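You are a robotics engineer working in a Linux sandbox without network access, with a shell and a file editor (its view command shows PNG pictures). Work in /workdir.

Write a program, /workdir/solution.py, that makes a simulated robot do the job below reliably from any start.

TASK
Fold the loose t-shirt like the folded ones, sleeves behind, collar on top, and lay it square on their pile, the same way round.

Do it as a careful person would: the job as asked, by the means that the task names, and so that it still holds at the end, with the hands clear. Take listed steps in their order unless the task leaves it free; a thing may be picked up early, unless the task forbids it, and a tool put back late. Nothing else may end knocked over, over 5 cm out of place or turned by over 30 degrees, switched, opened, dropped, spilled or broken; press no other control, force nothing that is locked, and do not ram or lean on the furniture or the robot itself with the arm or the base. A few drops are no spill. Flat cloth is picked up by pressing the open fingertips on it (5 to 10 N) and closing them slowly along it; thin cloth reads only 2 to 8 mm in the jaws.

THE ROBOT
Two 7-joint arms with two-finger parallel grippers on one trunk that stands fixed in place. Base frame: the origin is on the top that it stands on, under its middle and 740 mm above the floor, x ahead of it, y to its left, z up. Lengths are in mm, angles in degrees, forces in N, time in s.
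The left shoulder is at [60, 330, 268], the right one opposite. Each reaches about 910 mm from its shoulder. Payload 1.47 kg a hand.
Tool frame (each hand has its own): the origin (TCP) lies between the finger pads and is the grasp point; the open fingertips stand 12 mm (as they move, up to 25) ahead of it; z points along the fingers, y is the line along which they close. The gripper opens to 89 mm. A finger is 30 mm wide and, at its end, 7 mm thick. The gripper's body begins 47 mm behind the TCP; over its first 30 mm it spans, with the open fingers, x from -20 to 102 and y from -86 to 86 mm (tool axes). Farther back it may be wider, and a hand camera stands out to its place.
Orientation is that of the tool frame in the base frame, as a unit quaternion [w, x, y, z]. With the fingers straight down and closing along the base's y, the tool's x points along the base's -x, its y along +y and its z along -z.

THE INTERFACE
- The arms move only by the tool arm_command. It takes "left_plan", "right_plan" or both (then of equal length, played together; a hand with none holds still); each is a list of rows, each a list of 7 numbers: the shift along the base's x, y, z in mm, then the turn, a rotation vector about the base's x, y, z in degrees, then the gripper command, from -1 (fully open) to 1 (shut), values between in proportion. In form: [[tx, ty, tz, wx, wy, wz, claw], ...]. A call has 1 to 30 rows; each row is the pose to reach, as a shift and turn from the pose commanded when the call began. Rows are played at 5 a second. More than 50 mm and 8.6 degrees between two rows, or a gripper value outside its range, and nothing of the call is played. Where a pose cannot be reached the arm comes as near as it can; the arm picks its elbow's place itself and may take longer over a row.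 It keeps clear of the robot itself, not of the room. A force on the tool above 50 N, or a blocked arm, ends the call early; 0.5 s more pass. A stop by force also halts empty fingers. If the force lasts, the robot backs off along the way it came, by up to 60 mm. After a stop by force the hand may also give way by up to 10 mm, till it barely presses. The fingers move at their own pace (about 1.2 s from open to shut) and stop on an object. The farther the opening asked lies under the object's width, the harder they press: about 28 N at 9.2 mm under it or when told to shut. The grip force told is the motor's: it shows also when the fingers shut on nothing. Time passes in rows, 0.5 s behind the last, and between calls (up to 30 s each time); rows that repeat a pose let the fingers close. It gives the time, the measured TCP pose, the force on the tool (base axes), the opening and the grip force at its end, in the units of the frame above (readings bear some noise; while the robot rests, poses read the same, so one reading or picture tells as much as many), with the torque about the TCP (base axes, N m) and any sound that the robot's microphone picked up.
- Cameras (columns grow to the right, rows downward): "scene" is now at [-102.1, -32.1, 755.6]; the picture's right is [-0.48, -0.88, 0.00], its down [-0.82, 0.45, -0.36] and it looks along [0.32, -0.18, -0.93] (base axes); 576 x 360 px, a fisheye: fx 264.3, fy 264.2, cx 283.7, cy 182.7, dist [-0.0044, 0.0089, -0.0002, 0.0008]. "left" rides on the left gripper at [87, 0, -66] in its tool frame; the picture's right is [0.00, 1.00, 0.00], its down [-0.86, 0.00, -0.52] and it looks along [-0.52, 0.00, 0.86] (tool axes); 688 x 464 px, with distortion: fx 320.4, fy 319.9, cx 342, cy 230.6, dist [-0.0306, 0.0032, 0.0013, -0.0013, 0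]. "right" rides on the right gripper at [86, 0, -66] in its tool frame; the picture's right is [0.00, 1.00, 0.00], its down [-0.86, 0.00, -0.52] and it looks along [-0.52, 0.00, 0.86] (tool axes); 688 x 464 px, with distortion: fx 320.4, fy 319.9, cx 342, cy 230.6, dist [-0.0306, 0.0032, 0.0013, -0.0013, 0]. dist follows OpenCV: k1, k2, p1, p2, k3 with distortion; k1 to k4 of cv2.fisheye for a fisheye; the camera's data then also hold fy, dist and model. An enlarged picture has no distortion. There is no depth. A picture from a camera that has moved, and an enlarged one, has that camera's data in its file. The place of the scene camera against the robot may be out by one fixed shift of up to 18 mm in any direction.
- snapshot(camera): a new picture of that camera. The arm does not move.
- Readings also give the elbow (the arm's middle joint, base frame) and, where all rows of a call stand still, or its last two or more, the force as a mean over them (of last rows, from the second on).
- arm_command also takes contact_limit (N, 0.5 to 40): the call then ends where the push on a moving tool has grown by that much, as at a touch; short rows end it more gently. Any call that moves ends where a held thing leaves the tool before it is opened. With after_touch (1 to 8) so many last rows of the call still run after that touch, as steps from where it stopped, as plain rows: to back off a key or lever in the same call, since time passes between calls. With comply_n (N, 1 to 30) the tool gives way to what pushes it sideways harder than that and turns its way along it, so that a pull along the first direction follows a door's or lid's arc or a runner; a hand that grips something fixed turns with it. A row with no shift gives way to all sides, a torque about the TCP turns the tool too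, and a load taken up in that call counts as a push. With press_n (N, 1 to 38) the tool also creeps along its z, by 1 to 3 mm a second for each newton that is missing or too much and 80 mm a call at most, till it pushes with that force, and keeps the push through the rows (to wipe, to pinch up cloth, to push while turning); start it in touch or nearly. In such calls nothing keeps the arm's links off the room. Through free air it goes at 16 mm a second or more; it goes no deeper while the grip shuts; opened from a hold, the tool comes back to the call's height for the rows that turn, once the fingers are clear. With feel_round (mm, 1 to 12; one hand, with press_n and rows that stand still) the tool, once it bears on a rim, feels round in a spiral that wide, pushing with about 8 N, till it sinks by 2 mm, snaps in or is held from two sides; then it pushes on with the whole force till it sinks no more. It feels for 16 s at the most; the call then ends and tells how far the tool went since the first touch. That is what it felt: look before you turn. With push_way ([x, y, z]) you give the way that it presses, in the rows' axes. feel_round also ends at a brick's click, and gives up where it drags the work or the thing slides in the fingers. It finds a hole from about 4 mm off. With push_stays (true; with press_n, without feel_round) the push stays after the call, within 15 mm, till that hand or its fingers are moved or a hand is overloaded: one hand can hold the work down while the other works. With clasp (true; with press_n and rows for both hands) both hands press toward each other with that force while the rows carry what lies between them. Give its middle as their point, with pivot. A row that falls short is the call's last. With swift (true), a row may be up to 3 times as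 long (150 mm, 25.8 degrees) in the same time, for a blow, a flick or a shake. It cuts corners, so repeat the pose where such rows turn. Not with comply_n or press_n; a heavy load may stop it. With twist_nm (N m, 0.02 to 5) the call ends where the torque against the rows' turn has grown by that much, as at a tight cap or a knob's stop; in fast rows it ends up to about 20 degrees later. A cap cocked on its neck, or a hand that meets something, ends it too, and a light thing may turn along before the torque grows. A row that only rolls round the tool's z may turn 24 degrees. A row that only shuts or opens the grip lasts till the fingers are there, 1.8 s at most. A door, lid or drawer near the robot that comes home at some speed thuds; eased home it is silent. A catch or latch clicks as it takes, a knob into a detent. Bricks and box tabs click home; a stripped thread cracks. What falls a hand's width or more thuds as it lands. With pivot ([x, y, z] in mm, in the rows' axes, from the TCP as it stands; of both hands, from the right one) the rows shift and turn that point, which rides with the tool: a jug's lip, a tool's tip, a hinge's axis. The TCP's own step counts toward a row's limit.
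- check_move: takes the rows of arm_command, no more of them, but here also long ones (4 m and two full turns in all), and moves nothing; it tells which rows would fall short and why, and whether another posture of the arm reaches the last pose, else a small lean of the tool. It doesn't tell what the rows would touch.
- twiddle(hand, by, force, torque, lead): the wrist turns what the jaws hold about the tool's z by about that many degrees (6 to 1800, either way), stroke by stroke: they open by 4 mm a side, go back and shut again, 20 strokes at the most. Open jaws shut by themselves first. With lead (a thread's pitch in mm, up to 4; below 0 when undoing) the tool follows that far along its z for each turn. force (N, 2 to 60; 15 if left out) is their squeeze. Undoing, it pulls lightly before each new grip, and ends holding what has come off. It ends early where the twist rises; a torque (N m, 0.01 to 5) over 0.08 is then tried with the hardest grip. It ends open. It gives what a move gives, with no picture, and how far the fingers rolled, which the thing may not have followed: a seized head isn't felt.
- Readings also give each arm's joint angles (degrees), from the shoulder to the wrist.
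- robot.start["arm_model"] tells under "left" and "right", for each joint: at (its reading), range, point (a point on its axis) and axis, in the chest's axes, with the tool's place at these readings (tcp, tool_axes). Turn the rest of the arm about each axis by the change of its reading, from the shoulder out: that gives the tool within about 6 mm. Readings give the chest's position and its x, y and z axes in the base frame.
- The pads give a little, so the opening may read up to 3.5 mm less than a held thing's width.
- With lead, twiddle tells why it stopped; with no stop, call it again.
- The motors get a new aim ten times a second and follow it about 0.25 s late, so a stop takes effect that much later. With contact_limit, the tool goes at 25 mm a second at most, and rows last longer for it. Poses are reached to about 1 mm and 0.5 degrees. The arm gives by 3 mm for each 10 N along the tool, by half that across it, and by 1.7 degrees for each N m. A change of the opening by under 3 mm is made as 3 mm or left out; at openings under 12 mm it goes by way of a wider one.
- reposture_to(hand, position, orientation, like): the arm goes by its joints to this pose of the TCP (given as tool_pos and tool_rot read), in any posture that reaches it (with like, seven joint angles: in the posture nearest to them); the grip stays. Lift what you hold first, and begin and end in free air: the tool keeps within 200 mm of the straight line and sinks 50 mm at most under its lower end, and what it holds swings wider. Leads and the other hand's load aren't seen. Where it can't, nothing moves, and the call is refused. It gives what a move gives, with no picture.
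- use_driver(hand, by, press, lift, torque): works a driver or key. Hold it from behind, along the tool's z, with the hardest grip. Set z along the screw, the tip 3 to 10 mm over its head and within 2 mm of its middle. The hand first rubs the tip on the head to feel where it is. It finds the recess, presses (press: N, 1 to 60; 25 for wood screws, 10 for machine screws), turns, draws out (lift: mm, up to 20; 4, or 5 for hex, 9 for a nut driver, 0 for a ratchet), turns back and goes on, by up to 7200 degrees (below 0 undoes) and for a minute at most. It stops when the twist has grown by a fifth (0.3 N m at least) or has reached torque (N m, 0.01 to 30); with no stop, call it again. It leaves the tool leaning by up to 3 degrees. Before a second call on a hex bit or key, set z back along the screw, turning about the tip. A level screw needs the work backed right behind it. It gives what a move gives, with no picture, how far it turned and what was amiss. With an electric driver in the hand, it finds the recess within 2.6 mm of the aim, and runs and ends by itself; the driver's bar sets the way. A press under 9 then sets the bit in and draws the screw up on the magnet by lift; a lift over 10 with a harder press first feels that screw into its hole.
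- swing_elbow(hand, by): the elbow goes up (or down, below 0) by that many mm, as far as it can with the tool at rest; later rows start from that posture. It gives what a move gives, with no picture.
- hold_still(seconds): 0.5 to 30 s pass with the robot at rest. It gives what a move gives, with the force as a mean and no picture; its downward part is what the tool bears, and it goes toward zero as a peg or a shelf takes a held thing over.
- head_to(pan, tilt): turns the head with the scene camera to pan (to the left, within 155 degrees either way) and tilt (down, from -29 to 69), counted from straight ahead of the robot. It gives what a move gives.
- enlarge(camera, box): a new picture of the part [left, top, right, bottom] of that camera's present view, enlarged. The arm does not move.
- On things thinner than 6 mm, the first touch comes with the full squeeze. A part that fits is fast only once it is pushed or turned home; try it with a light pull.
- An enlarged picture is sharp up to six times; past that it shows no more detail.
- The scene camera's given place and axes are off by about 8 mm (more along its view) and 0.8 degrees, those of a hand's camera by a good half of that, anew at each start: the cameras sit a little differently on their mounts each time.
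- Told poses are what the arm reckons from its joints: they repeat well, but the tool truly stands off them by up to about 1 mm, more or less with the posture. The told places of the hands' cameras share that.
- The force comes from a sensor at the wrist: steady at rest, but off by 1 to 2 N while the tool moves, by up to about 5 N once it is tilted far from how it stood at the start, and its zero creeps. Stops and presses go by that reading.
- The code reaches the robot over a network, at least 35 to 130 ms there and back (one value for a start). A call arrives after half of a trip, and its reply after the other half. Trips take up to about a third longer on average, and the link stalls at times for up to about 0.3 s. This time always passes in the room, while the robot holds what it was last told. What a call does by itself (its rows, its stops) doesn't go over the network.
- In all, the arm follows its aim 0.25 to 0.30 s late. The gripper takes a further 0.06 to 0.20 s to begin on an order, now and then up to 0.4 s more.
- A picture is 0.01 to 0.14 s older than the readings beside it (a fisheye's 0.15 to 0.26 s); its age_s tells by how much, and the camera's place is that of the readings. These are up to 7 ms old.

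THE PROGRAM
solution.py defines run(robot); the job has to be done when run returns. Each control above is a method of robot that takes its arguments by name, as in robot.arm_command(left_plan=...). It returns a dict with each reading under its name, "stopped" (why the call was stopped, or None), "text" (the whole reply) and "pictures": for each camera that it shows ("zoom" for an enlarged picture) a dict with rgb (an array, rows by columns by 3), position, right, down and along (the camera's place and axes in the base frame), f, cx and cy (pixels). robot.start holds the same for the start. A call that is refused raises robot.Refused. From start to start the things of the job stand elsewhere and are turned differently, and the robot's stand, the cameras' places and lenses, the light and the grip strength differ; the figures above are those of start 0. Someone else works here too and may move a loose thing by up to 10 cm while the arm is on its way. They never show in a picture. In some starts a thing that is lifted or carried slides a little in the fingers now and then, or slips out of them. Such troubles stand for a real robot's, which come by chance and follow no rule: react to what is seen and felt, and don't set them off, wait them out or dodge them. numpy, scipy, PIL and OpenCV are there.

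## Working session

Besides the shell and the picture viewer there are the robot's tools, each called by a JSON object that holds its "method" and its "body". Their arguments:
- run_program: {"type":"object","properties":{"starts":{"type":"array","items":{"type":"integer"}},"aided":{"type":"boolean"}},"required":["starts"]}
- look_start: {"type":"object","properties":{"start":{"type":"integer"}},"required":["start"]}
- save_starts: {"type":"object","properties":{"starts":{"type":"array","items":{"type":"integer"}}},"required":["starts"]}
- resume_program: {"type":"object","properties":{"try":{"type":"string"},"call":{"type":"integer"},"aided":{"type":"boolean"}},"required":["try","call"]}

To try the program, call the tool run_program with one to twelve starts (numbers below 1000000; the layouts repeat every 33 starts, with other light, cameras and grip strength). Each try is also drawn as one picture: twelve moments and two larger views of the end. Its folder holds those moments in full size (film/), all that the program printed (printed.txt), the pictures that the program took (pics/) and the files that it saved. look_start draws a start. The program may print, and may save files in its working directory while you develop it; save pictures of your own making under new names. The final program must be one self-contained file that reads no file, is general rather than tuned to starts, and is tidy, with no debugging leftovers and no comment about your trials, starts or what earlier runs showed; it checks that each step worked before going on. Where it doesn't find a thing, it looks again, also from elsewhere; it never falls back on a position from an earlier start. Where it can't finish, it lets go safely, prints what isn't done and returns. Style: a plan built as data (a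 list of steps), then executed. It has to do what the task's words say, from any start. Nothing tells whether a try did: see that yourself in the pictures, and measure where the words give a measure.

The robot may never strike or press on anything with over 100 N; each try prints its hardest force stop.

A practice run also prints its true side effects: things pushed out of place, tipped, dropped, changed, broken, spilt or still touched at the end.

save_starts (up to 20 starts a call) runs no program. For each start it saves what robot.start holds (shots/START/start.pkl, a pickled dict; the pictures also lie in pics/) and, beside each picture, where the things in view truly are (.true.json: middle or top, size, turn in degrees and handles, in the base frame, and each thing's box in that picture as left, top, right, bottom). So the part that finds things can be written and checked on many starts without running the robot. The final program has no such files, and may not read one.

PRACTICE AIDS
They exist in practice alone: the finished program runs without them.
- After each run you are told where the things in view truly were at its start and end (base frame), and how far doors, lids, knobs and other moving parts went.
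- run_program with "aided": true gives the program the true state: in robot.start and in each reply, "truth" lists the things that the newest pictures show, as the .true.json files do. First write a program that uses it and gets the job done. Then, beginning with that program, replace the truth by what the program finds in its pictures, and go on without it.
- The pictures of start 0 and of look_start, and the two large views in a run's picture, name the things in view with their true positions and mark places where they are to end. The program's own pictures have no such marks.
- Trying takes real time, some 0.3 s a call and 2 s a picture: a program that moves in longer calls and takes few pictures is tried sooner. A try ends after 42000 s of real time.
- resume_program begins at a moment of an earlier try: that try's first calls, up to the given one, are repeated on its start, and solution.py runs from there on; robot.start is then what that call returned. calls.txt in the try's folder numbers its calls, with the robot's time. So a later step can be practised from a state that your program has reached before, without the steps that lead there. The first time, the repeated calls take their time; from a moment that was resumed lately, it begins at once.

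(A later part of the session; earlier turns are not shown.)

```bash
cd /workdir; cat src/a_head.py; cat src/d_moves.py
```

```text
"""Fold the loose t-shirt like the folded ones and lay it on their pile.

The heap is drawn out by a sleeve, stretched between both sleeves and then laid
face down by its hem. Both sides are folded in, the shoulders are folded down to
the hem, and the packet is carried to the pile by its folded edge. A pile that is
in the way or out of both hands' reach is slid aside under the fingertips and pushed
back afterwards. A hand camera measures the shirt before and after every move.

Lengths are in mm, angles in degrees and forces in N, in the robot's base frame.
"""
from collections import namedtuple
from contextlib import suppress
from itertools import product

import cv2
import numpy as np
from scipy import ndimage
from scipy.optimize import least_squares
from scipy.spatial.transform import Rotation

# The robot.
SIDE = {"left": 1, "right": -1}
OTHER = {"left": "right", "right": "left"}
BASE = {hand: np.array([60.0, 330.0 * side]) for hand, side in SIDE.items()}
OPEN = 89                # widest opening of the fingers
TIP = 25                 # nearly shut fingertips stand this far ahead of the TCP
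HOVER = 130              # fingertip height at which work on the table begins and ends
REAR = -150              # no link goes farther back than the head's mast does

# The shirt, flat: (across, along) from the middle of its hem.
SHIRT_LENGTH = 428
HEM_WIDTH = 305
SLEEVE_OUT = 181         # a sleeve that is not tucked in reaches at least this far across
PRINT_TO_COLLAR = 120
SITE_HALF_WIDTH = 245    # the room that it takes to each side
# The shirt, folded.
PILE_WIDTH, PILE_LENGTH, PILE_HEIGHT = 189, 229, 42
STACK_HEIGHT = 58        # of the pile with this shirt on it
PRINT_TO_MIDDLE = 34     # from the middle of the chest print to that of the pile
PACKET_WIDTH, PACKET_LENGTH = 184, 220    # without corners and the collar's tips
LANDING = 60             # how far from the hem the hands lay the shoulders down


class Trouble(Exception):
    """A move could not be made, or did not have its effect."""


class NoWay(Trouble):
    """The arms have no safe way to make a move."""


class Undone(Trouble):
    """The shirt is out of shape and has to be spread out anew."""


class Lost(Trouble):
    """The shirt is not on the table, so it has to be looked for on the pile."""


# ---------------------------------------------------------------- geometry

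def wrap(angle):
    return (angle + 180) % 360 - 180


def direction(angle):
    return np.array([np.cos(np.radians(angle)), np.sin(np.radians(angle))])


def bearing(vector):
    return float(np.degrees(np.arctan2(vector[1], vector[0])))


def norm(vectors):
    return np.linalg.norm(vectors, axis=-1)


def shortfall(value, wanted, tolerance):
    """A cost: 0 down to `wanted`, 1 at `tolerance` below it, and rising fast."""
    return (np.maximum(wanted - value, 0) / tolerance) ** 2


class Frame:
    """A place on the table, with an `along` axis and an `across` axis to its left."""

    def __init__(self, origin, heading):
        self.origin, self.heading = np.asarray(origin, float), wrap(heading)
        self.along, self.across = direction(heading), direction(heading + 90)

    def at(self, across, along):
        return (self.origin + np.multiply.outer(across, self.across)
                + np.multiply.outer(along, self.along))

    def local(self, points):
        offset = points - self.origin
        return offset @ self.across, offset @ self.along

    def shifted(self, across, along):
        return Frame(self.at(across, along), self.heading)

    def sides(self):
        """Each hand, with the side of this frame (1 for its left) that it is on."""
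        return [(hand, side if self.along[0] > 0 else -side) for hand, side in SIDE.items()]


def pile_distance(pile, points):
    """How far the points lie outside the pile's rectangle (negative inside)."""
    across, along = pile.local(points)
    across, along = abs(across) - PILE_WIDTH / 2, abs(along) - PILE_LENGTH / 2
    inside = np.minimum(np.maximum(across, along), 0)
    return np.hypot(np.maximum(across, 0), np.maximum(along, 0)) + inside


def pile_corners(pile):
    return pile.at(np.array([1, 1, -1, -1]) * PILE_WIDTH / 2,
                   np.array([1, -1, 1, -1]) * PILE_LENGTH / 2)


def tool_poses(keys):
    """TCP positions and tool orientations for keys as a Path holds them."""
    keys = np.atleast_2d(keys)
    zero = np.zeros(len(keys))
    lean = Rotation.from_rotvec(np.c_[keys[:, 5], -keys[:, 4], zero], degrees=True)
    yaw = Rotation.from_rotvec(np.c_[zero, zero, keys[:, 3] + 180], degrees=True)
    turn = lean * yaw * Rotation.from_rotvec([0, np.pi, 0])
    return keys[:, :3] - turn.apply([0, 0, TIP]), turn


class Path:
    """One way for a hand to make a move; `cost` says how much less it is liked.

    A key is [x, y, z, yaw, lean x, lean y, opening]: the place of the fingertips,
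    the bearing of the hand's camera, and the angle by which the fingers point off
    the vertical, as a vector on the table.
    """

    def __init__(self, xy, z, yaw, lean=(0, 0), gap=OPEN, cost=0.0):
        self.keys = [np.array([*xy, z, yaw, *lean, gap], float)]
        self.rows = [1]
        self.cost = cost

    def to(self, xy=None, z=None, turn=0, lean=None, gap=None, pace=42, rows=1):
        """Adds a key, reached at `pace` mm a row and in at least `rows` rows."""
        key = self.keys[-1].copy()
        key[3] += turn
        for part, value in ((slice(0, 2), xy), (2, z), (slice(4, 6), lean), (6, gap)):
            if value is not None:
                key[part] = value
        change = key - self.keys[-1]
        self.rows.append(int(np.ceil(max(rows, norm(change[:3]) / pace, norm(change[3:6]) / 8))))
        self.keys.append(key)
        return self

    def arc(self, xy, z, height, steps, lean=(0, 0)):
        """Adds half an ellipse that ends at `xy`, `z`, leaning by `lean` more."""
        start = self.keys[-1]
        for share in np.arange(1, steps + 1) / steps:
            self.to(start[:2] + (xy - start[:2]) * (1 - np.cos(np.pi * share)) / 2,
                    start[2] + (z - start[2]) * share + height * np.sin(np.pi * share),
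                    lean=start[4:6] + np.multiply(lean, share))
        return self

    def down(self, z):
        """Adds coming down to z, in two parts: the second could meet the pile."""
        return self.to(z=max(z, PILE_HEIGHT) + 10).to(z=z, rows=2)

    def settle(self, z):
        """Moves the keys at which the fingertips touch down to the height felt there."""
        planned = self.keys[SHUT_KEY][2]
        for key in self.keys:
            if key[2] == planned:
                key[2] = z

    def release(self, away=(0, 0), stroke=False):
        """Adds letting go and rising with a shift by `away`, or stroking the cloth that way."""
        xy, z = self.keys[-1][:2], self.keys[-1][2]
        self.to(xy + away if stroke else xy, z + 2, gap=20 if stroke else 32, rows=3)
        return self.to(xy + away, z + 40, rows=2).to(z=z + HOVER)


def pinch_path(xy, yaw, lean=(0, 0), surface=0.5, gap=45, cost=0.0):
    """A path that sets the open fingertips on cloth at height `surface` and shuts them."""
    touch = surface + 15 * np.sin(np.radians(norm(lean)))
    return Path(xy, surface + HOVER, yaw, lean, gap, cost).down(touch).to(gap=0)


DOWN_KEY = 2             # the key at which a path has come down
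SHUT_KEY = 3             # the key of a pinch_path at which the fingers have shut


def row_counts(paths):
    """How many rows lead to each key when the paths are played in step."""
    return np.max([path.rows for path in paths], axis=0, initial=1)


def sample(paths, counts, first, last):
    """The rows that take the paths through keys first..last: [path, row, 7]."""
    keys = np.array([path.keys for path in paths])
    return np.stack([keys[:, i] - (keys[:, i] - keys[:, i - 1]) * left / counts[i]
                     for i in range(first, last + 1) for left in range(counts[i])[::-1]], axis=1)


# ---------------------------------------------------------------- moves
# Each function gives {hand: paths}: the ways in which one move can be made.

def shared_out(pair, inset):
    """The ways in which the hands can share two tips without crossing by much."""
    pair = [tip.shifted(0, -inset) for tip in pair]
    return [dict(zip(SIDE, (one, other))) for one, other in (pair, pair[::-1])
            if one.origin[1] > other.origin[1] - 110]


def turns_over(tips, middle):
    """Whether a shirt that lies round `middle` turns over as it is laid flat by these tips."""
    line = Frame(tips["right"].origin, bearing(tips["left"].origin - tips["right"].origin))
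    return line.local(middle)[0] > 0


def drawing_out(hand, tip, surface, tail):
    """Lifts the shirt by a tip and lays it out in a line, from `tail` to that frame's right."""
    paths = []
    for yaw, tilt, reach in product((0, 180, 40, -40, 140, -140), (0, 15, -15, 28), (0, 30)):
        lean = reach * direction(bearing(tail.origin - BASE[hand]))
        skew = wrap(2 * yaw) / 2
        path = pinch_path(tip.at(0, -20), tip.heading + yaw, tilt * direction(tip.heading + skew),
                          surface, cost=abs(skew) / 9 + abs(tilt) / 5 + reach / 30)
        path.to(tip.at(0, -70), surface + 170, lean=(0, 0))
        path.to(tail.at(-10, 0), 455, wrap(tail.heading - tip.heading), lean)
        paths.append(path.to(tail.at(40, 0), 405).to(tail.at(-395, 0), 16, lean=(0, 0)).release())
    return {hand: paths}


TAUT_KEY = SHUT_KEY + 2  # toward this key, stretching and laying pull the cloth taut


def stretching(tips, site, table_end):
    """Hangs the shirt between two tips and lays it down with its lower edge open."""
    span = np.clip(norm(tips["left"].origin - tips["right"].origin) - 60, 210, 400)
    far = min(table_end - 45, 450) - site.origin[0]
    options = {hand: [] for hand in SIDE}
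    for (hand, side), yaw, stoop in product(SIDE.items(), (0, 180, 35, -35), (0, 25)):
        tip, out = tips[hand], side * 235
        path = pinch_path(tip.at(0, -13), tip.heading + yaw, surface=2.5,
                          cost=stoop / 25 + 3 * (yaw % 180 > 0))
        path.to(site.at(side * span / 2, 380 - site.origin[0]), 355,
                wrap(site.heading + side * 90 - tip.heading))
        path.to(site.at(out, 380 - site.origin[0]), pace=4.5)
        path.to(site.at(out, far - 240), 335, lean=-stoop * site.along)
        path.to(site.at(out, far - 20), 130, lean=(0, 0))
        options[hand].append(path.to(site.at(out, far), 25).release())
    return options


def laying_flat(tips, site, table_end, walled):
    """Lifts the shirt by two neighbouring corners and draws it flat, the rest trailing.

    Where there is no wall, it is drawn in over the table's edge.
    """
    line = tips["left"].origin - tips["right"].origin
    span, turn = np.clip(norm(line) - 50, 210, 260), wrap(site.heading + 90 - bearing(line))
    end = table_end - site.origin[0]
    if walled:
        way = [(end - 55, 435, 25), (end - 65, 395, 25), (355, 365, 10), (130, 125, -10)]
    else:
        way = [(end + 50, 395, 15), (end + 50, 175, 0), (end - 60, 55, 0)]
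    options = {hand: [] for hand in SIDE}
    yaws, tilts = (90, -90, 60, -60, 120, -120), (0, 15, -15)
    for (hand, side), yaw, tilt in product(SIDE.items(), yaws, tilts):
        tip = tips[hand]
        path = pinch_path(tip.at(0, -18), tip.heading + yaw, tilt * direction(tip.heading + yaw),
                          cost=abs(tilt) / 5 + abs(abs(yaw) - 90) / 7)
        path.to(site.at(side * span / 2, 260), 425, turn, (0, 0))
        path.to(site.at(side * 141, 260), pace=4.5)
        for along, z, lean in way:
            path.to(site.at(side * 142, along), z, lean=lean * site.along)
        path.to(site.at(side * 143, 24), 15, lean=-22 * site.along)
        options[hand].append(path.release(10 * site.along))
    return options


def folding_side(body, side, sleeve, hem):
    """Folds one side of the shirt on to the back; `sleeve` and `hem` are where it is held."""
    options = {hand: [] for hand in SIDE}
    for (hand, hand_side), flip, tilt in product(SIDE.items(), (0, 180), (0, -12, 12, -20)):
        (across, along), slack = (sleeve, 32) if hand_side == side else (hem, 13)
        target = PILE_WIDTH + slack - across
        path = pinch_path(body.at(side * across, along), body.heading + flip, tilt * body.along,
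                          cost=abs(tilt) / 5)
        path.arc(body.at(side * target, along), 13, 0.44 * (across - target), 8)
        options[hand].append(path.release())
    return options


def folding_half(body, length, pull, cost):
    """Folds the shoulders down to the hem, after drawing the shirt along by `pull`."""
    grip = length - 40
    options = {hand: [] for hand in SIDE}
    for (hand, side), skew, stoop in product(SIDE.items(), (0, 15), (0, 15)):
        outward = body.heading + side * (90 - skew)
        path = pinch_path(body.at(side * 78, grip), outward, -4 * direction(outward),
                          surface=1, gap=66, cost=cost + skew / 8 + stoop / 5)
        path.to(body.at(side * 81, grip + pull), 25, pace=25)
        path.arc(body.at(side * 81, pull + LANDING), 22, 120, 12, -stoop * body.along)
        options[hand].append(path.release(-25 * body.along, stroke=True))
    return options


def sliding(way, surface):
    """For each hand: sets the spread fingertips on the first frame and leads it along `way`."""
    paths = []
    for yaw, tilt in product((0, 90, 180, -90), (0, 14, -14, 26, -26)):
        touch = surface - 13 + 0.27 * abs(tilt)
        path = Path(way[0].origin, surface + HOVER, way[0].heading + yaw,
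                    tilt * direction(way[0].heading + yaw), cost=yaw % 180 / 45 + abs(tilt) / 7)
        path.down(touch)
        for last, place in zip(way, way[1:]):
            path.to(place.origin, turn=wrap(place.heading - last.heading),
                    lean=tilt * direction(place.heading + yaw), pace=18)
        paths.append(path.to(z=surface + HOVER))
    return [{hand: paths} for hand in SIDE]


def pushing(pile, goal):
    """For each hand: pushes the pile at its foot to `goal`, which lies on one of its axes."""
    way = Frame(pile.origin, bearing(goal.origin - pile.origin))
    distance = norm(goal.origin - pile.origin)
    face = -(PILE_LENGTH if abs(way.along @ pile.along) > 0.7 else PILE_WIDTH) / 2
    paths = []
    for flip, tilt, aside in product((0, 180), (18, 26, 10, 0), (0, 30, -30)):
        touch = face - 15 + 0.26 * tilt
        path = Path(way.at(aside, touch - 25), HOVER + PILE_HEIGHT, way.heading + flip,
                    tilt * way.along, cost=abs(tilt - 18) / 3 + abs(aside) / 7)
        path.down(0.27 * tilt - 10)
        path.to(way.at(aside, touch + distance), pace=14).to(way.at(aside, touch + distance - 25))
        paths.append(path.to(z=HOVER + PILE_HEIGHT))
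    return [{hand: paths} for hand in SIDE]


def turning_round(packet, goal):
    """Slides the packet to `goal` while it turns, either way round."""
    middle, half = (packet.origin + goal.origin) / 2, (packet.heading + goal.heading) / 2
    return [options for turn in (0, 180)
            for options in sliding([packet, Frame(middle, half + turn), goal], 8)]


def carrying(fold, target, stoop, recline):
    """Hangs the packet from the ends of its folded edge and lays it on the pile, collar first.

    `fold` and `target` lie in the middle of that edge and head for the collar. The fingers
    point that way by `stoop` as the packet touches down, and by `recline` at the end.
    """
    turn, top = wrap(target.heading - fold.heading), PILE_HEIGHT
    lifted, entry = fold.shifted(0, 60), target.shifted(0, PILE_LENGTH + 15)
    over = target.shifted(0, PILE_LENGTH / 2)
    way = [(lifted, 170, 0), (lifted, top + 255, 0)]
    way += [(Frame(lifted.origin + share * (over.origin - lifted.origin),
                   fold.heading + share * turn), top + 255, 0) for share in (1 / 3, 2 / 3, 1)]
    way += [(entry, top + 245, stoop), (entry, top + 205, stoop),
            (target.shifted(0, PILE_LENGTH - 60), top + 168, stoop),
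            (target.shifted(0, 18), top + 20, recline)]
    options = {hand: [] for hand in SIDE}
    tilts = (4, 4), (15, 15), (-8, -8), (4, 25), (15, 38), (4, -15)
    lags = (0, 0.6) if abs(turn) > 10 else (0,)
    for (hand, side), (tilt, later), lag in product(fold.sides(), tilts, lags):
        cost = (abs(tilt - 4) / 8 + abs(later - tilt) / 12 + lag * abs(turn) / 10
                + stoop / 60 + abs(recline - 20) / 25)
        path = pinch_path(fold.at(side * 76, 14), fold.heading + side * 90,
                          -side * tilt * fold.across, surface=4, gap=56, cost=cost)
        heading = fold.heading
        for (place, z, lean), slant in zip(way, np.interp(range(9), (1, 4), (tilt, later))):
            path.to(place.at(side * 78, 0), z, (1 - lag) * wrap(place.heading - heading),
                    lean * place.along - side * slant * place.across, pace=25)
            heading = place.heading
        options[hand].append(path.release(-max(recline, 15) * target.along))
    return options


def carries(fold, goal):
    """All ways to carry the packet so that its middle comes to lie on `goal`."""
    target = goal.shifted(0, -PILE_LENGTH / 2)
    leans = (0, 20), (0, 0), (0, -20), (25, 20), (45, 20), (25, 0), (45, 0)
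    return [carrying(fold, target, stoop, recline) for stoop, recline in leans]


# ---------------------------------------------------------------- room to work

def folding_site(table_end, walled):
    """The frame at the hem of the flat shirt."""
    return Frame((np.clip(table_end - (505 if walled else 420), 55, 115), 0), 0)


def packet_place(table_end, walled):
    """Where the packet is best carried from; it then heads about as the pile does."""
    if walled:
        return Frame((table_end - 175, 0), 0)
    return Frame((min(table_end - 175, 285), 0), 180)


def berth(pile):
    """The nearest place for the pile beside the flat shirt that both hands can reach."""
    x, y = pile.origin
    skew = wrap(2 * pile.heading) / 2
    heading = pile.heading - np.clip(skew - np.clip(skew, -8, 8), -15, 15)
    nearest = SITE_HALF_WIDTH + pile_corners(Frame((0, 0), heading))[:, 1].max()
    return Frame((np.clip(x, 315, 345), np.sign(y) * np.clip(abs(y), nearest, 385)), heading)


def way_round_base(start, goal):
    """A way between two places of the pile that keeps it clear of the arm's base."""
    near, far = sorted((start, goal), key=lambda place: place.origin[0])
    return [start, Frame((far.origin[0], near.origin[1]), near.heading), goal]


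def next_stop(pile, home):
    """Where the pile is pushed to on its way home: sideways first, then lengthways."""
    across, along = pile.local(home.origin)
    if abs(across) > 20:
        return pile.shifted(across, 0)
    return pile.shifted(0, along - 10 * np.sign(along))


def drawing_line(pile, table_end, walled):
    """Where the tail of the drawn-out shirt should lie, to keep it off the pile."""
    lines = []
    for x, y in product(range(250, int(table_end) - (150 if walled else 100), 20),
                        range(30, 311, 20)):
        tail = Frame((x, y), 0)
        line = tail.at(np.linspace(0, -400, 12), -25)
        reach = min(norm(line - base).min() for base in BASE.values())
        lines.append((abs(x - 330) / 40 + abs(y - 150) / 100 + shortfall(reach, 300, 15)
                      + shortfall(pile_distance(pile, line).min(), 130, 15), tail))
    return min(lines, key=lambda line: line[0])[1]
```

```bash
cd /workdir; cat src/c_eye.py; cat src/tune.py; cat dev/build.sh; cat dev/uin.py; ls dev; ls
```

```text
# ---------------------------------------------------------------- seeing

CELL = 2                 # size of a cell in the maps of the table


class View:
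    """A hand camera's picture, with `error` (shift and turn of its mount) taken out."""

    def __init__(self, picture, error=np.zeros(6)):
        self.picture = picture
        axes = np.array([picture["right"], picture["down"], picture["along"]]).T
        self.position = picture["position"] + axes @ error[:3]
        self.axes = axes @ Rotation.from_rotvec(error[3:], degrees=True).as_matrix()

    def colours(self, middle, half, z):
        """The cells of a square round `middle` at height z, and their colours."""
        steps = np.arange(-half, half, CELL)
        cells = middle + np.stack(np.meshgrid(steps, steps, indexing="ij"), axis=-1)
        rays = (np.dstack([cells, np.full(cells.shape[:2], z)]) - self.position) @ self.axes
        x, y = (rays[..., i] / np.maximum(rays[..., 2], 1) for i in (0, 1))
        picture, r2 = self.picture, np.minimum(x * x + y * y, 4)
        k1, k2, p1, p2, k3 = picture.get("dist", np.zeros(5))
        radial = 1 + r2 * (k1 + r2 * (k2 + r2 * k3))
        columns = picture["f"] * (x * radial + 2 * p1 * x * y + p2 * (r2 + 2 * x * x))
        rows = (picture.get("fy", picture["f"])
                * (y * radial + 2 * p2 * x * y + p1 * (r2 + 2 * y * y)))
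        image = cv2.GaussianBlur(np.asarray(picture["rgb"], np.float32), (0, 0), 0.6)
        return cells, cv2.remap(image, np.float32(columns + picture["cx"]),
                                np.float32(rows + picture["cy"]), cv2.INTER_LINEAR)

    def cloth(self, z, middle=None, half=520):
        """Cells at height z, which of them show red cloth, and their colours."""
        cells, colours = self.colours(self.position[:2] if middle is None else middle, half, z)
        red, green, blue = colours.transpose(2, 0, 1)
        mask = ((red - green) / (red + green + 25) > 0.17) & (
            (green - blue) / (green + blue + 25) < 0.2)
        return cells, mask, colours

    def prints(self, z):
        """Frames on the chest prints that lie in full view, heading for the collar."""
        cells, mask, _ = self.cloth(z)
        labels, _ = ndimage.label(ndimage.binary_fill_holes(mask) & ~mask)
        found = []
        for label in np.flatnonzero(np.bincount(labels.ravel()) * CELL ** 2 > 1200)[1:]:
            points = cells[labels == label]
            spread = (points - points.mean(0)) @ [1, 1j]
            if 35 < abs(spread).max() < 75:
                top = np.angle(spread[abs(spread).argmax()], deg=True)
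                heading = top + wrap(np.angle((spread ** 3).sum(), deg=True) - 3 * top) / 3
                found.append(Frame(points.mean(0), heading))
        return found

    def piles(self):
        """Frames in the middle of the folded shirts that lie on top."""
        cells, mask, _ = self.cloth(PILE_HEIGHT)
        frames = [mark.shifted(0, PRINT_TO_MIDDLE) for mark in self.prints(PILE_HEIGHT)]
        return [frame for frame in frames if mask[pile_distance(frame, cells) < -12].mean() > 0.7]

    def roughness(self, pile):
        """The steepest shading on the pile's top shirt, as a multiple of its grain."""
        cells, mask, colours = self.cloth(STACK_HEIGHT, pile.origin, 150)
        across, along = pile.local(cells)
        plain = (ndimage.binary_erosion(mask, iterations=5)
                 & (abs(across) < 80) & (along > -70) & (along < 45))
        slopes = ndimage.gaussian_gradient_magnitude(np.log(colours[..., 0] + 5), 1.2)[plain]
        return np.percentile(slopes, 98) / max(np.median(slopes), 0.01) if plain.any() else np.inf

    def table_edge(self, middle):
        """How far ahead the table ends, near `middle`, and whether a plain wall follows."""
        cells, mask, colours = self.cloth(0, middle, 185)
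        shade = np.log(colours + 5)
        shade[ndimage.binary_dilation(mask, iterations=8)] = np.nan
        steps = np.ma.median(np.ma.masked_invalid(shade[4:] - shade[:-4]), axis=1)
        steps = abs(steps.filled(0)).max(1)
        first = int(np.argmax(steps > min(0.05, 0.9 * steps.max())))
        row = first + int(steps[first:first + 6].argmax()) + 2
        beyond = np.nan_to_num(shade[min(row + 6, len(shade) - 2):row + 26, :, 1])
        beyond = ndimage.uniform_filter1d(beyond, 9, axis=0)
        floor_joints = (ndimage.median_filter(beyond, (1, 11)) - beyond > 0.08).mean()
        return cells[row, 0, 0], floor_joints < 0.02


class Eye:
    """Looks straight down with one hand's camera."""

    def __init__(self, arms):
        self.arms, self.hand, self.error = arms, "left", np.zeros(6)

    def snapshot(self, hand):
        picture = self.arms.robot.snapshot(camera=hand)["pictures"][hand]
        return View(picture, self.error * (hand == self.hand))

    def look(self, xy, height=560, yaws=(0,)):
        self.arms.stage({self.hand: [
            Path(xy - 53 * direction(yaw), height - 114, yaw, 19 * direction(yaw), cost=rank)
            for rank, yaw in enumerate(yaws)]})
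        return self.snapshot(self.hand)

    def calibrate(self, mark):
        """Finds the camera's error from views of the pile's print from several sides."""
        outward = bearing(mark - BASE[self.hand])
        sightings = []
        for turn, height, aside in ((0, 520, 130), (0, 300, -90), (110, 330, 70),
                                    (110, 520, -60), (-110, 520, 60), (-110, 330, -70)):
            above = Frame(mark + 40 * direction(outward), outward + turn).at(aside, 0)
            try:
                view = self.look(above, height, [outward + turn * share for share in (1, 0.7)])
            except Trouble:
                continue
            sightings += [(view.picture, ([*seen.origin, PILE_HEIGHT] - view.position) @ view.axes)
                          for seen in view.prints(PILE_HEIGHT) if norm(seen.origin - mark) < 30]

        def misfit(unknown):
            parts = [unknown[:3] / 4, unknown[3:6] / 0.35, (unknown[6:] - mark) / 10]
            for picture, ray in sightings:
                view = View(picture, unknown[:6])
                ray = view.axes @ ray
                hit = view.position + ray * (PILE_HEIGHT - view.position[2]) / ray[2]
                parts.append(hit[:2] - unknown[6:])
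            return np.concatenate(parts)

        self.error = least_squares(misfit, np.r_[self.error, mark], loss="soft_l1").x[:6]


class Shape:
    """The outline, at height z, of the largest piece of cloth apart from `pile`."""

    def __init__(self, view, pile, table_end, z):
        cells, mask, colours = view.cloth(z)
        loose = mask & (cells[..., 0] < table_end + 60)
        if pile is not None:
            above = (view.position[2] - PILE_HEIGHT) / (view.position[2] - z)
            on_top = view.position[:2] + (cells - view.position[:2]) * above
            loose &= np.minimum(pile_distance(pile, cells), pile_distance(pile, on_top)) > 10
        labels, _ = ndimage.label(ndimage.binary_opening(loose))
        sizes = np.bincount(labels.ravel(), minlength=2)[1:] * CELL ** 2
        if sizes.max() < 4000:
            raise Trouble("the loose shirt is not in view")
        shirt = ndimage.binary_fill_holes(labels == sizes.argmax() + 1)
        white = shirt & ~mask & (colours[..., 1] > 1.5 * np.median(colours[shirt][:, 1]))
        self.view, self.points = view, cells[shirt]
        self.middle = self.points.mean(0)
        self.supported = self.points[self.points[:, 0] < max(table_end - 20, self.middle[0])]
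        self.face_up = white.sum() * CELL ** 2 > 600
        self.whole = colours[ndimage.binary_dilation(shirt, iterations=3)].any(axis=1).all()

    def prints(self, z):
        return [mark for mark in self.view.prints(z) if norm(mark.origin - self.middle) < 110]

    def end(self, heading):
        """A frame on the part on the table that reaches farthest in a direction."""
        reach = self.supported @ direction(heading)
        return Frame(self.supported[reach > reach.max() - 8].mean(0), heading)

    def tips(self):
        """Frames on the parts that stick out, heading outward; long, broad ones first."""
        points, tips = self.supported, []
        while len(points) and len(tips) < 3:
            far = points[norm(points - self.middle).argmax()]
            tips.append(Frame(far, bearing(far - self.middle)))
            points = points[(points - self.middle) @ tips[-1].along
                            < 0.7 * norm(points - self.middle)]
        return sorted(tips, key=lambda tip: -norm(tip.origin - self.middle)
                      * (norm(self.points - tip.origin) < 25).sum() ** 0.4)

    def box(self, headings):
        """The smallest rectangle round nearly all of it: middle, width and length."""
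        boxes = []
        for heading in headings:
            frame = Frame(self.middle, heading)
            low, high = np.percentile(frame.local(self.points), [2, 98], axis=1)
            boxes.append((frame.shifted(*(low + high) / 2), *(high - low) / 0.96))
        return min(boxes, key=lambda box: box[1] * box[2])

    def hem(self):
        """Frames in both corners of the hem, heading outward, if it lies open; else None."""
        area = len(self.points) * CELL ** 2
        least = HEM_WIDTH - (50 if area > 100000 else 0)
        best, best_fill = None, 0.9
        for heading in range(-180, 180, 3):
            across, along = Frame(self.middle, heading).local(self.points)
            depth = along.max() - along
            band, behind = across[abs(depth - 37) < 25], across[abs(depth - 95) < 15]
            fill = len(band) * CELL ** 2 / (50 * (np.ptp(band) + CELL))
            near = self.points[depth < 62]
            corners = [Frame(near[(near @ direction(heading + turn)).argmax()], heading + turn)
                       for turn in (-45, 45)]
            if (fill > best_fill and len(behind) and np.ptp(behind) > least - 8
                    and least - 25 < np.ptp(band) < HEM_WIDTH + 35
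                    and least - 40 < norm(corners[0].origin - corners[1].origin) < HEM_WIDTH + 30):
                best, best_fill = corners, fill
        return best if area > 52000 else None

    def body(self, rough, left=None):
        """The shirt's frame, at its hem and heading for the neck, and its length.

        Its middle lies `left` from its left edge, or else midway between its edges.
        """
        across, along = rough.local(self.points)
        halves = [(side * across > 0) & (side * across < 80) for side in (1, -1)]
        if not all(half.any() and np.ptp(along[half]) > 150 for half in halves):
            raise Undone("the shirt is not where it was laid")
        start = np.percentile(along[abs(across) < 80], 0.5)
        band = across[abs(along - start - 80) < 30]
        waist = rough.at(band.mean() if left is None else np.percentile(band, 99) - left,
                         start + 80)
        neck = np.mean([self.points[half & (along > along[half].max() - 5)].mean(0)
                        for half in halves], axis=0)
        return Frame(waist, bearing(neck - waist)).shifted(0, -80), norm(neck - waist) + 84

    def edge(self, frame, side, first, last):
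        """How far out one side lies, in bands of 20 mm along the frame."""
        across, along = frame.local(self.points)
        return np.array([np.max(side * across[abs(along - middle) < 10], initial=0)
                         for middle in range(first, last + 1, 20)])



#!/bin/bash
# build.sh [hook file] : writes solution.py, and dev/sol.py without hooks
cd /workdir/src; cat a_head.py b_arms.py c_eye.py d_moves.py e_job.py > ../dev/sol.py; cp ../dev/sol.py ../solution.py
for f in "$@"; do cat ../dev/$f >> ../solution.py; done; python3 -m py_compile ../solution.py
"""uin.py runs: each inspected stack of unhooked runs against the pile as last measured"""
import sys; from rl import *; import sol
def err(d,fs):
    class A: pass
    views=[View(load(f)) for f in fs[:12]]; hand=fs[-1].split('_')[-1]
    S=[]
    for f,v in zip(fs,views):
        if not f.endswith(hand): continue
        for p in v.piles()[:1]:
            k=p.at(0,-PRINT_TO_MIDDLE)
            if not S or norm(k-S[0][2])<25: S.append((v.picture,([*k,PILE_HEIGHT]-v.position)@v.axes,k))
    mark=S[0][2]
    def misfit(u):
        parts=[u[:3]/4,u[3:6]/.35,(u[6:]-mark)/10]
        for p,r,_ in S:
            v=View(p,u[:6]); r=v.axes@r; parts.append((v.position+r*(PILE_HEIGHT-v.position[2])/r[2])[:2]-u[6:])
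        return np.concatenate(parts)
    return least_squares(misfit,np.r_[np.zeros(6),mark],loss='soft_l1').x[:6]
ims=[]
for run in sys.argv[1:]:
  for d in sorted(glob.glob(f'/workdir/runs/{run}_start*')):
    no=lambda f:int(f.split('/')[-1].split('_')[0]); fs=[f for f in sorted(glob.glob(d+'/pics/*.png'),key=no) if no(f) and 'scene' not in f]; e=err(d,fs); P=None; pk_=None
    for f in fs[7:]:
        V=View(load(f),e)
        if V.position[2]>500:
            try: S=Shape(V,P,640,15)
            except Trouble: continue
            k=S.prints(20); pk_=None
            if k and len(S.points)*4<56000: B,w,l=S.box(k[0].heading+np.arange(-30,31)); pk_='%.0fx%.0f c%.0f'%(w,l,l/2-B.local(k[0].origin)[1]-120)
            continue
        p=[q for q in V.piles() if norm(q.origin-V.position[:2])<90]
        if p:
            c,m,_=V.cloth(42,p[0].origin,150); dd=pile_distance(p[0],c); a,b=p[0].local(c); m&=dd<20
            if abs(b[m].min()+111)<5 and (m&(dd>3)).sum()<25 and b[m&(abs(a)<5)].max()>88: P=p[0]; continue
        S=Shape(V,None,700,50); k=S.prints(58)
        if not k: continue
        B,w,l=S.box(k[0].heading+np.arange(-30,31))
        if not pk_: continue
        a,b=P.local(S.points); sa,_=B.local(S.points); fl=[b[(a*s>40)].min() for s in (1,-1)]
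        S6,S4=Shape(V,None,700,60),Shape(V,None,700,42)
        print(d[14:].replace('start',''),no(f),'pile %.0f'%P.heading,'packet',pk_,'| box %.0fx%.0f turn %.0f full %.0f'%(w,l,wrap(B.heading-P.heading),P.local(S4.points)[1].max()-P.local(S6.points)[1].min()),'dist %.0f ptp %.0f out %.0f'%(pile_distance(P,S.points).max(),np.ptp(sa)-189,abs(sa).max()-w/2),'LRCF',np.round([a.max()-94.5,-a.min()-94.5,b.max()-114.5,-fl[0]-114.5,-fl[1]-114.5]).astype(int).tolist(),'print',np.round([*P.local(k[0].origin),wrap(k[0].heading-P.heading)]).astype(int).tolist(),'r%.1f'%V.roughness(P)); pk_=None
        sol.CELL=1; c,col=V.colours(P.origin,230,50); sol.CELL=2
        im=np.clip(col*215/max(np.percentile(col,85),30),0,255).astype(np.uint8)[::-1,::-1,::-1].copy(); n=len(im)
        im=cv2.warpAffine(im,cv2.getRotationMatrix2D((n/2,n/2),-P.heading,1),(n,n))
        for m,colr in ((0,(0,255,0)),(15,(0,255,255))):
            o=im.copy(); cv2.rectangle(o,(int(n/2-(94.5+m)),int(n/2-(114.5+m))),(int(n/2+(94.5+m)),int(n/2+(114.5+m))),colr,1); im=cv2.addWeighted(im,.55,o,.45,0)
        im=im[n//2-150:n//2+150,n//2-135:n//2+135].copy(); cv2.putText(im,d[-3:]+f' #{no(f)}',(3,14),0,.5,(255,0,0),2); ims.append(im)
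ims+=[ims[0]*0]*(-len(ims)%6)
cv2.imwrite('/workdir/view/a.png',np.vstack([np.hstack(ims[i:i+6]) for i in range(0,len(ims),6)]))
all.sh
base0.py
base1.py
build.sh
cen.py
dbg.py
ends.py
ev.py
exp6.py
exp7.py
exp8.py
ext.py
fin.py
flare.py
geo.py
grid.py
h_drag.py
h_fault.py
h_lay.py
h_see.py
h_t.py
h_var.py
h_which.py
half.py
hems.py
hf.py
hook.py
iktest.py
insp.py
its.txt
lay.py
lays.py
m1.txt
m2.txt
maps.py
mock.py
mont.py
mont0.py
mont1.py
nth.sh
pkt.py
pre1.py
pre2.py
rl.py
scan.py
seq.py
shear.py
sidechk.py
sidef.py
sides.py
slv.py
sol.py
solution027.py
solution029.py
src018
src020
src021
src022
src023
src026
src027
src029
stick.py
sub.py
t.py
top.py
tops.py
uin.py
useq.py
which.py
why.py
wid.py
zoom.py
__pycache__
dev
pics
runs
shots
solution.py
src
start0
view
```

```bash
cd /workdir; cat src/b_arms.py
```

```text
# ---------------------------------------------------------------- arms

# Balls [x, y, z, radius] that cover the head's mast, and a hand in its tool frame.
MAST_BALLS = np.array([[0, 0, 15, 40], [45, 0, 72, 28], [0, 0, 80, 35], [-125, 0, 760, 70]]
                      + [[-0.2 * z, 0, 85 + z, 28] for z in range(60, 660, 60)])
HAND_BALLS = np.array([[0, 0, 8, 17], [0, 0, 8, 17], [0, 22, -45, 24], [0, -22, -45, 24],
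                       [0, 20, -85, 36], [0, -20, -85, 36], [90, 0, -78, 23],
                       [55, 0, -108, 14], [-42, 0, -105, 24], [0, 0, -135, 46],
                       [0, 0, -195, 44], [0, 0, -260, 44]], float)
FINGER_TRAVEL = np.array([0.5, -0.5, 0.45, -0.45] + [0] * 8)
LINK_RADII = np.array([60, 50, 50, 55, 50, 50, 50, 50, 65, 60, 50, 45, 45, 45], float)
RADII = np.r_[LINK_RADII, HAND_BALLS[:, 3]]
SHOULDER, FOREARM, WRIST = slice(0, 8), slice(8, 14), slice(12, 14)
HAND, FINGERS = slice(14, 26), slice(14, 16)
JOINT_MARGINS = np.array([16, 16, 32, 3, 16, 16, 16])
WORST_COST = 30          # no move that costs more is made
ALOFT = 280              # with the fingertips higher, an elbow may be swung in mid-move

# A path with the posture it begins in, the swing that the elbow is kept at (or NaN),
# and the arm's balls along it.
Course = namedtuple("Course", "cost path start swing balls")


def clearance(balls, radii, others, other_radii):
    """The smallest distance between two sets of balls, over their last axis."""
    squares = ((balls ** 2).sum(-1)[..., None] + (others ** 2).sum(-1)[..., None, :]
               - 2 * balls @ np.swapaxes(others, -1, -2))
    return (np.sqrt(abs(squares)) - radii[:, None] - other_radii).min(axis=(-2, -1))


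def wall_clearance(balls, walls):
    """How far an arm's balls keep within the walls behind and ahead."""
    return np.minimum(balls[..., 0] - RADII - walls[0], walls[1] - balls[..., 0] - RADII).min(-1)


class Chain:
    """The kinematics of one arm, for many postures (in radians) at once."""

    def __init__(self, hand, start):
        model, chest = start["arm_model"][hand], np.array(start["chest position"])
        self.hand, self.mirror = hand, -SIDE[hand]
        self.axes = np.array(model["axis"]) / norm(model["axis"])[:, None]
        self.points, self.tcp = chest + model["point"], chest + model["tcp"]
        self.tool = np.array(model["tool_axes"]).T
        self.zero, self.limits = np.radians(model["at"]), np.radians(model["range"]).T
        self.shunned = []        # postures from which a move has not gone as planned

    def forward(self, joints):
        """TCP, tool axes, and a point and the axis of every joint."""
        turn, shift = np.tile(np.eye(3), (len(joints), 1, 1)), np.zeros((len(joints), 3))
        points, axes = [], []
        for axis, point, angle in zip(self.axes, self.points, (joints - self.zero).T):
            points.append(turn @ point + shift)
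            axes.append(turn @ axis)
            turn = turn @ Rotation.from_rotvec(np.outer(angle, axis)).as_matrix()
            shift = points[-1] - turn @ point
        return turn @ self.tcp + shift, turn @ self.tool, np.stack(points, 1), np.stack(axes, 1)

    def elbow(self, points, axes):
        """The elbow's swing about the line from shoulder to wrist, and each joint's part in it."""
        upper, line = points[:, 3] - points[:, 1], points[:, 5] - points[:, 1]
        line *= self.mirror / norm(line)[:, None]
        outward, tangent = np.cross(line, [0, 0, 1]), np.cross(line, upper)
        angle = np.arctan2((upper * outward).sum(1), (tangent * outward).sum(1))
        rates = (np.cross(axes, upper[:, None]) * tangent[:, None]).sum(2) * (np.arange(7) < 3)
        return angle, rates / norm(tangent)[:, None] ** 2

    def solve(self, joints, keys, steps, swing=None):
        """Moves the joints as little as possible to reach the keys, as the robot does.

        With `swing`, the elbow also goes toward that angle (in radians) outward from its
        highest place. Returns the joints and the tool's remaining error.
        """
        places, turns = tool_poses(keys)
        for _ in range(steps):
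            tcp, tool, points, axes = self.forward(joints)
            error = np.c_[(places - tcp) / 1000,
                          (turns * Rotation.from_matrix(tool).inv()).as_rotvec()]
            effect = np.dstack([np.cross(axes, tcp[:, None] - points) / 1000, axes])
            if swing is not None:
                angle, rates = self.elbow(points, axes)
                effect = np.dstack([effect, rates])
                error = np.c_[error, np.clip(swing - angle, -0.11, 0.11)]
            normal = effect.transpose(0, 2, 1) @ effect + 1e-4 * np.eye(error.shape[1])
            change = (effect @ np.linalg.solve(normal, error[..., None]))[..., 0]
            joints = joints + change / np.maximum(abs(change).max(1, keepdims=True) / 0.5, 1)
        return joints, norm(error[:, :6]) * 1000

    def swinging(self, joints, keys, swing):
        """Postures that take the elbow back to its swing in small steps, the tool at rest."""
        steps = [joints]
        for _ in range(4):
            steps.append(self.solve(steps[-1], keys, 3, swing)[0])
        return steps[1:]

    def postures(self, keys):
        """Postures all round the elbow's swing for each key: joints, swings, key indices."""
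        index, swing, branch = np.array(list(product(
            range(len(keys)), range(-60, 61, 10), (1, -1)))).T
        keys, swing = keys[index], np.radians(swing)
        reach = keys[:, :2] - BASE[self.hand]
        azimuth = self.mirror * np.degrees(np.arctan2(reach[:, 1], reach[:, 0]))
        ahead = np.clip((norm(reach) - 500) / 375, -0.5, 0.5) * np.cos(swing)
        aside = np.degrees(np.arctan2(branch * np.sin(swing), branch * ahead))
        tilt = branch * np.degrees(np.arcsin(np.hypot(np.sin(swing), ahead)))
        seeds = np.tile([0.0, 0, 0, 115, 0, 70, 0], (len(keys), 1))
        seeds[:, [0, 1, 2, 6]] = np.c_[azimuth - aside, tilt, aside,
                                       azimuth - self.mirror * keys[:, 3]]
        joints, error = self.solve(np.radians(seeds), keys, 12, swing)
        joints = np.radians(wrap(np.degrees(joints)))
        good = (error < 1) & (joints > self.limits[0]).all(1) & (joints < self.limits[1]).all(1)
        return joints[good], swing[good], index[good]

    def balls(self, joints, gaps):
        """The middles of the balls that cover arm and hand; RADII gives their sizes."""
        tcp, tool, points, axes = self.forward(joints)
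        shoulder, elbow, wrist = points[:, 1], points[:, 3], points[:, 5]
        up, housing, upper, _, fore, pitch, _ = self.mirror * axes.transpose(1, 0, 2)
        links = [shoulder - 250 * up, shoulder - 170 * up, shoulder - 90 * up, shoulder,
                 shoulder + 80 * housing, shoulder + 80 * housing + 110 * upper,
                 shoulder + 120 * upper, shoulder + 210 * upper,
                 elbow, wrist - 290 * fore, wrist - 190 * fore,
                 wrist - 95 * fore - 65 * pitch, wrist - 65 * pitch, wrist]
        hand = HAND_BALLS[:, :3] + np.outer(gaps, FINGER_TRAVEL)[..., None] * [0, 1, 0]
        hand = tcp[:, None] + hand @ tool.transpose(0, 2, 1)
        return np.concatenate([np.stack(links, 1), hand], axis=1)

    def strain(self, joints, balls, walls):
        """The cost of nearing joint limits, singular postures, walls and the robot."""
        margin = np.degrees(np.minimum(joints - self.limits[0], self.limits[1] - joints))
        room = np.min([
            wall_clearance(balls, walls),
            balls[:, FOREARM, 2].min(1) - 140,
            norm(balls[:, -1] - balls[:, 3]) - 194,
            clearance(balls, RADII, MAST_BALLS[:, :3], MAST_BALLS[:, 3]),
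            clearance(balls[:, WRIST], RADII[WRIST], balls[:, :6], RADII[:6]) - 13,
            clearance(balls[:, HAND], RADII[HAND], balls[:, SHOULDER], RADII[SHOULDER])], axis=0)
        return (shortfall(room, 22, 4) + shortfall(margin / JOINT_MARGINS, 1, 0.2).max(1)
                + shortfall(np.hypot(np.sin(joints[:, 1]), np.cos(joints[:, 2])), 0.55, 0.1)
                + shortfall(np.degrees(joints[:, 3]), 50, 5)
                + shortfall(np.degrees(joints[:, 5]), 25, 7))

    def transit(self, start, goals):
        """The balls along the way from one posture to others: [goal, moment, ball, 3]."""
        return np.stack([self.balls(start + share * (goals - start), [OPEN] * len(goals))
                         for share in np.linspace(0, 1, 9)], axis=1)

    def courses(self, paths, counts, now, walls):
        """Follows every path from every posture, and gives the cheapest courses."""
        starts, swings, index = self.postures(np.array([path.keys[0] for path in paths]))
        if not len(index):
            return []
        way = self.transit(now, starts)[:, 1:-1]
        fixed = (np.array([path.cost for path in paths])[index] + 0.25 * norm(starts - now)
                 + sum(8 * (norm((starts - posture)[:, :6]) < 0.6) for posture in self.shunned)
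                 + shortfall(wall_clearance(way, walls).min(1), 12, 3)
                 + np.minimum(shortfall(way[:, :, FINGERS, 2].min((1, 2)), 100, 15), 6))
        trial = np.tile(np.arange(len(index)), 3)
        swings = np.r_[swings * np.nan, swings, swings * 0]
        fixed, worst, joints, trace = fixed[trial] + 3 * np.isfinite(swings), 0, starts[trial], []
        for key in range(len(counts)):
            for keys in sample(paths, counts, key, key).transpose(1, 0, 2):
                keys = keys[index[trial]]
                joints, error = self.solve(joints, keys, 3)
                trace.append(self.balls(joints, keys[:, 6]))
                worst = np.maximum(worst, self.strain(joints, trace[-1], walls) + error ** 2)
            held = np.isfinite(swings) & (keys[:, 2] > ALOFT)
            if key and held.any():
                joints[held] = self.swinging(joints[held], keys[held], swings[held])[-1]
            alive = fixed + worst < WORST_COST
            if not alive.any():
                return []
            trial, swings, fixed, worst, joints, *trace = (
                values[alive] for values in (trial, swings, fixed, worst, joints, *trace))
        return [Course(fixed[i] + worst[i], paths[index[trial[i]]], starts[trial[i]], swings[i],
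                       np.array([balls[i] for balls in trace]))
                for i in np.argsort(fixed + worst)[:24]]


class Arms:
    """Chooses among paths and postures, and plays them on the robot."""

    def __init__(self, robot):
        self.robot, self.reading = robot, robot.start
        self.chains = {hand: Chain(hand, robot.start) for hand in SIDE}
        self.walls = (REAR, np.inf)
        self.aim = {hand: self.measured(hand) for hand in SIDE}
        self.courses = {}

    def measured(self, hand):
        """The key at which the hand stands."""
        turn = Rotation.from_quat(np.roll(self.reading[hand + "_tool_rot"], -1))
        fingers = turn.apply([0, 0, 1])
        lean = direction(bearing(fingers)) * np.degrees(np.arccos(np.clip(-fingers[2], -1, 1)))
        upright = Rotation.from_rotvec([-lean[1], lean[0], 0], degrees=True) * turn
        return np.array([*(self.reading[hand + "_tool_pos"] + TIP * fingers),
                         bearing(upright.apply([1, 0, 0])), *lean, self.gap(hand)])

    def gap(self, hand):
        return self.reading[hand + "_finger_gap"]

    def holds(self, hand):
        return 1.8 < self.gap(hand) < 16

    def force(self, hand):
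        return np.array(self.reading[hand + "_force"])

    def joints(self, hand):
        return np.radians(self.reading[hand + "_joint angles"])

    def rank(self, options):
        """The safe pairs of courses for {hand: paths}; a hand without paths is parked."""
        counts = row_counts([path for paths in options.values() for path in paths])
        left, right = (
            self.chains[hand].courses(options.get(hand, [Path((340, 420 * side), 300, 0)]),
                                      counts if hand in options else [1],
                                      self.joints(hand), self.walls)
            for hand, side in SIDE.items())
        pairs = []
        for one, other in product(left, right):
            apart = clearance(one.balls, RADII, other.balls, RADII).min()
            cost = one.cost + other.cost + shortfall(apart, 30, 5)
            if cost < WORST_COST:
                pairs.append((cost, {"left": one, "right": other}, list(options)))
        return pairs

    def choices(self, *alternatives):
        """The ways to make a move, best first. Less liked paths are weighed only at need."""
        costs = [path.cost for options in alternatives for paths in options.values()
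                 for path in paths]
        for limit in (1, 4, np.inf):
            liked = [{hand: [path for path in paths if path.cost <= limit]
                      for hand, paths in options.items()} for options in alternatives]
            ranked = sorted((pair for options in liked if all(options.values())
                             for pair in self.rank(options)), key=lambda pair: pair[0])
            if max(costs, default=0) <= limit or ranked and ranked[0][0] < limit + 5:
                return ranked

    def stage(self, *alternatives):
        """Brings the hands to the start of the best paths on offer, and returns those."""
        for _, courses, working in self.choices(*alternatives)[:40]:
            if all(self.reposture(hand, courses[hand].path.keys[0], courses[hand].start)
                   for hand in self.order(courses, working)):
                self.courses = {hand: courses[hand] for hand in working}
                paths = {hand: courses[hand].path for hand in working}
                if any(abs(self.gap(hand) - path.keys[0][6]) > 5 for hand, path in paths.items()):
                    self.send({hand: path.keys[:1] for hand, path in paths.items()})
                return paths
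        raise NoWay("the arms have no safe way to make the move")

    def order(self, courses, working):
        """The order in which the hands go to their starts, so that they do not meet."""
        way = {hand: self.chains[hand].transit(self.joints(hand), course.start[None])[0]
               for hand, course in courses.items()}
        room = {hand: min(clearance(way[hand][1:], RADII, way[other][0], RADII).min(),
                          clearance(way[hand][-1], RADII, way[other], RADII).min())
                for hand, other in OTHER.items()}
        first = max(room, key=room.get)
        if room[first] < 15 and working:
            self.park()
        return first, OTHER[first]

    def reposture(self, hand, key, joints):
        """Goes to the key through free air. False if the robot refuses."""
        if (abs(joints - self.joints(hand)).max() < 0.15
                and norm(wrap(key - self.aim[hand])[:6]) < 0.5):
            return True
        places, turns = tool_poses(key)
        try:
            reply = self.robot.reposture_to(
                hand=hand, position=places[0].tolist(), like=np.degrees(joints).tolist(),
                orientation=np.roll(turns.as_quat()[0], 1).tolist())
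        except self.robot.Refused:
            return False
        self.take(reply, {hand: key})
        return True

    def take(self, reply, aims, may_stop=False):
        """Notes a move's reply, and checks that the hands came to their aims."""
        self.reading = reply
        self.aim.update(aims)
        short = [hand for hand, key in aims.items() if norm(self.measured(hand)[:3] - key[:3]) > 12]
        if reply["stopped"] or short:
            self.aim.update({hand: self.measured(hand) for hand in aims})
            if may_stop and reply["stopped"]:
                return
            for hand in set(short) & set(self.courses):
                if "left the tool" not in (reply["stopped"] or ""):
                    self.chains[hand].shunned.append(self.courses[hand].start)
            raise Trouble(reply["stopped"] or "a hand fell short of its aim")

    def send(self, rows, **limits):
        """Plays {hand: keys}, one row for each key."""
        for first in range(0, max(map(len, rows.values())), 30):
            plans, aims = {}, {}
            for hand, keys in rows.items():
                keys = np.array(keys[first:first + 30])
                (place, turn), (places, turns) = tool_poses(self.aim[hand]), tool_poses(keys)
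                plans[hand + "_plan"] = np.c_[
                    places - place, (turns * turn.inv()).as_rotvec(degrees=True),
                    np.clip(1 - 2 * keys[:, 6] / OPEN, -1, 1)].tolist()
                aims[hand] = keys[-1]
            self.take(self.robot.arm_command(**plans, **limits), aims, may_stop=bool(limits))

    def play(self, paths, first=1, last=None, **limits):
        """Takes {hand: path} in step through keys first..last, steadying the elbows aloft."""
        counts = row_counts(paths.values())
        last = len(counts) - 1 if last is None else last
        for key in range(first, last + 1):
            steadied = [hand for hand, course in self.courses.items() if hand in paths
                        and np.isfinite(course.swing) and paths[hand].keys[key][2] > ALOFT]
            if steadied or key == last:
                self.send(dict(zip(paths, sample(paths.values(), counts, first, key))), **limits)
                first = key + 1
            for hand in steadied:
                for joints in self.chains[hand].swinging(self.joints(hand)[None], self.aim[hand],
                                                         self.courses[hand].swing):
                    self.reposture(hand, self.aim[hand], joints[0])

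    def here(self, hand):
        """A path that begins where the hand is."""
        x, y, z, yaw, *lean, gap = self.aim[hand]
        return Path((x, y), z, yaw, lean, gap)

    def descend(self, paths):
        """Brings staged paths down, stopping gently at a touch. False if there was one."""
        self.play(paths, last=DOWN_KEY - 1)
        self.play(paths, DOWN_KEY, DOWN_KEY, contact_limit=15)
        return not self.reading["stopped"]

    def press(self, paths, force):
        """Plays staged paths until their fingertips bear on the cloth with `force`."""
        unloaded = {hand: self.force(hand)[2] for hand in paths}
        self.descend(paths)
        for _ in range(30):
            excess = {hand: self.force(hand)[2] - unloaded[hand] - force for hand in paths}
            fixes = {hand: self.here(hand).to(z=self.aim[hand][2] + np.clip(over / 2, -2.5, 3))
                     for hand, over in excess.items() if not -0.35 <= over / force <= 0.6}
            if not fixes:
                break
            if any(self.aim[hand][2] < paths[hand].keys[SHUT_KEY][2] - 22 for hand in fixes):
                raise Trouble("the fingertips found nothing to bear on")
            self.play(fixes)
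        for hand, path in paths.items():
            path.settle(self.aim[hand][2])

    def pinch(self, paths):
        """Plays staged pinch paths until the fingers have shut on cloth."""
        self.press(paths, 7)
        self.play(paths, SHUT_KEY, SHUT_KEY)
        if not all(map(self.holds, paths)):
            raise Trouble("the fingers caught no cloth")

    def pull_taut(self, paths, key):
        """Moves the hands toward a key until the cloth is taut, and keeps that span after."""
        self.play(paths, key, key, contact_limit=4)
        if not all(map(self.holds, paths)):
            raise Trouble("the cloth slipped out of the fingers")
        for hand, path in paths.items():
            way = (path.keys[key] - path.keys[key - 1])[:2]
            shift = self.aim[hand][:2] - path.keys[key][:2] - 3 * way / norm(way)
            for later in path.keys[key:]:
                later[:2] += shift

    def put_back(self, paths):
        """Takes the hands back along their paths, from where they are to where they pinched."""
        counts = row_counts(paths.values())
        rows = sample(paths.values(), counts, SHUT_KEY + 1, len(counts) - 1)
        aims = np.array([self.aim[hand] for hand in paths])
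        reached = norm((rows - aims[:, None])[..., :3]).sum(0).argmin()
        if any(map(self.holds, paths)):
            self.send(dict(zip(paths, rows[:, reached::-1])))

    def park(self):
        self.stage({})

    def let_go(self):
        """Lowers whatever is held, opens the fingers and lifts them clear."""
        self.courses = {}
        held = list(filter(self.holds, SIDE))
        if held:
            with suppress(Trouble):
                self.play({hand: self.here(hand).to(z=min(self.aim[hand][2], 110), gap=0)
                           for hand in held})
        with suppress(Trouble):
            self.play({hand: self.here(hand).to(gap=max(self.gap(hand), 45)) for hand in SIDE})
        with suppress(Trouble):
            self.play({hand: self.here(hand).to(z=max(self.aim[hand][2], HOVER + PILE_HEIGHT))
                       for hand in SIDE})
        if any(self.gap(hand) < 30 or self.measured(hand)[2] < HOVER for hand in SIDE):
            raise Trouble("a hand has not come clear")
```

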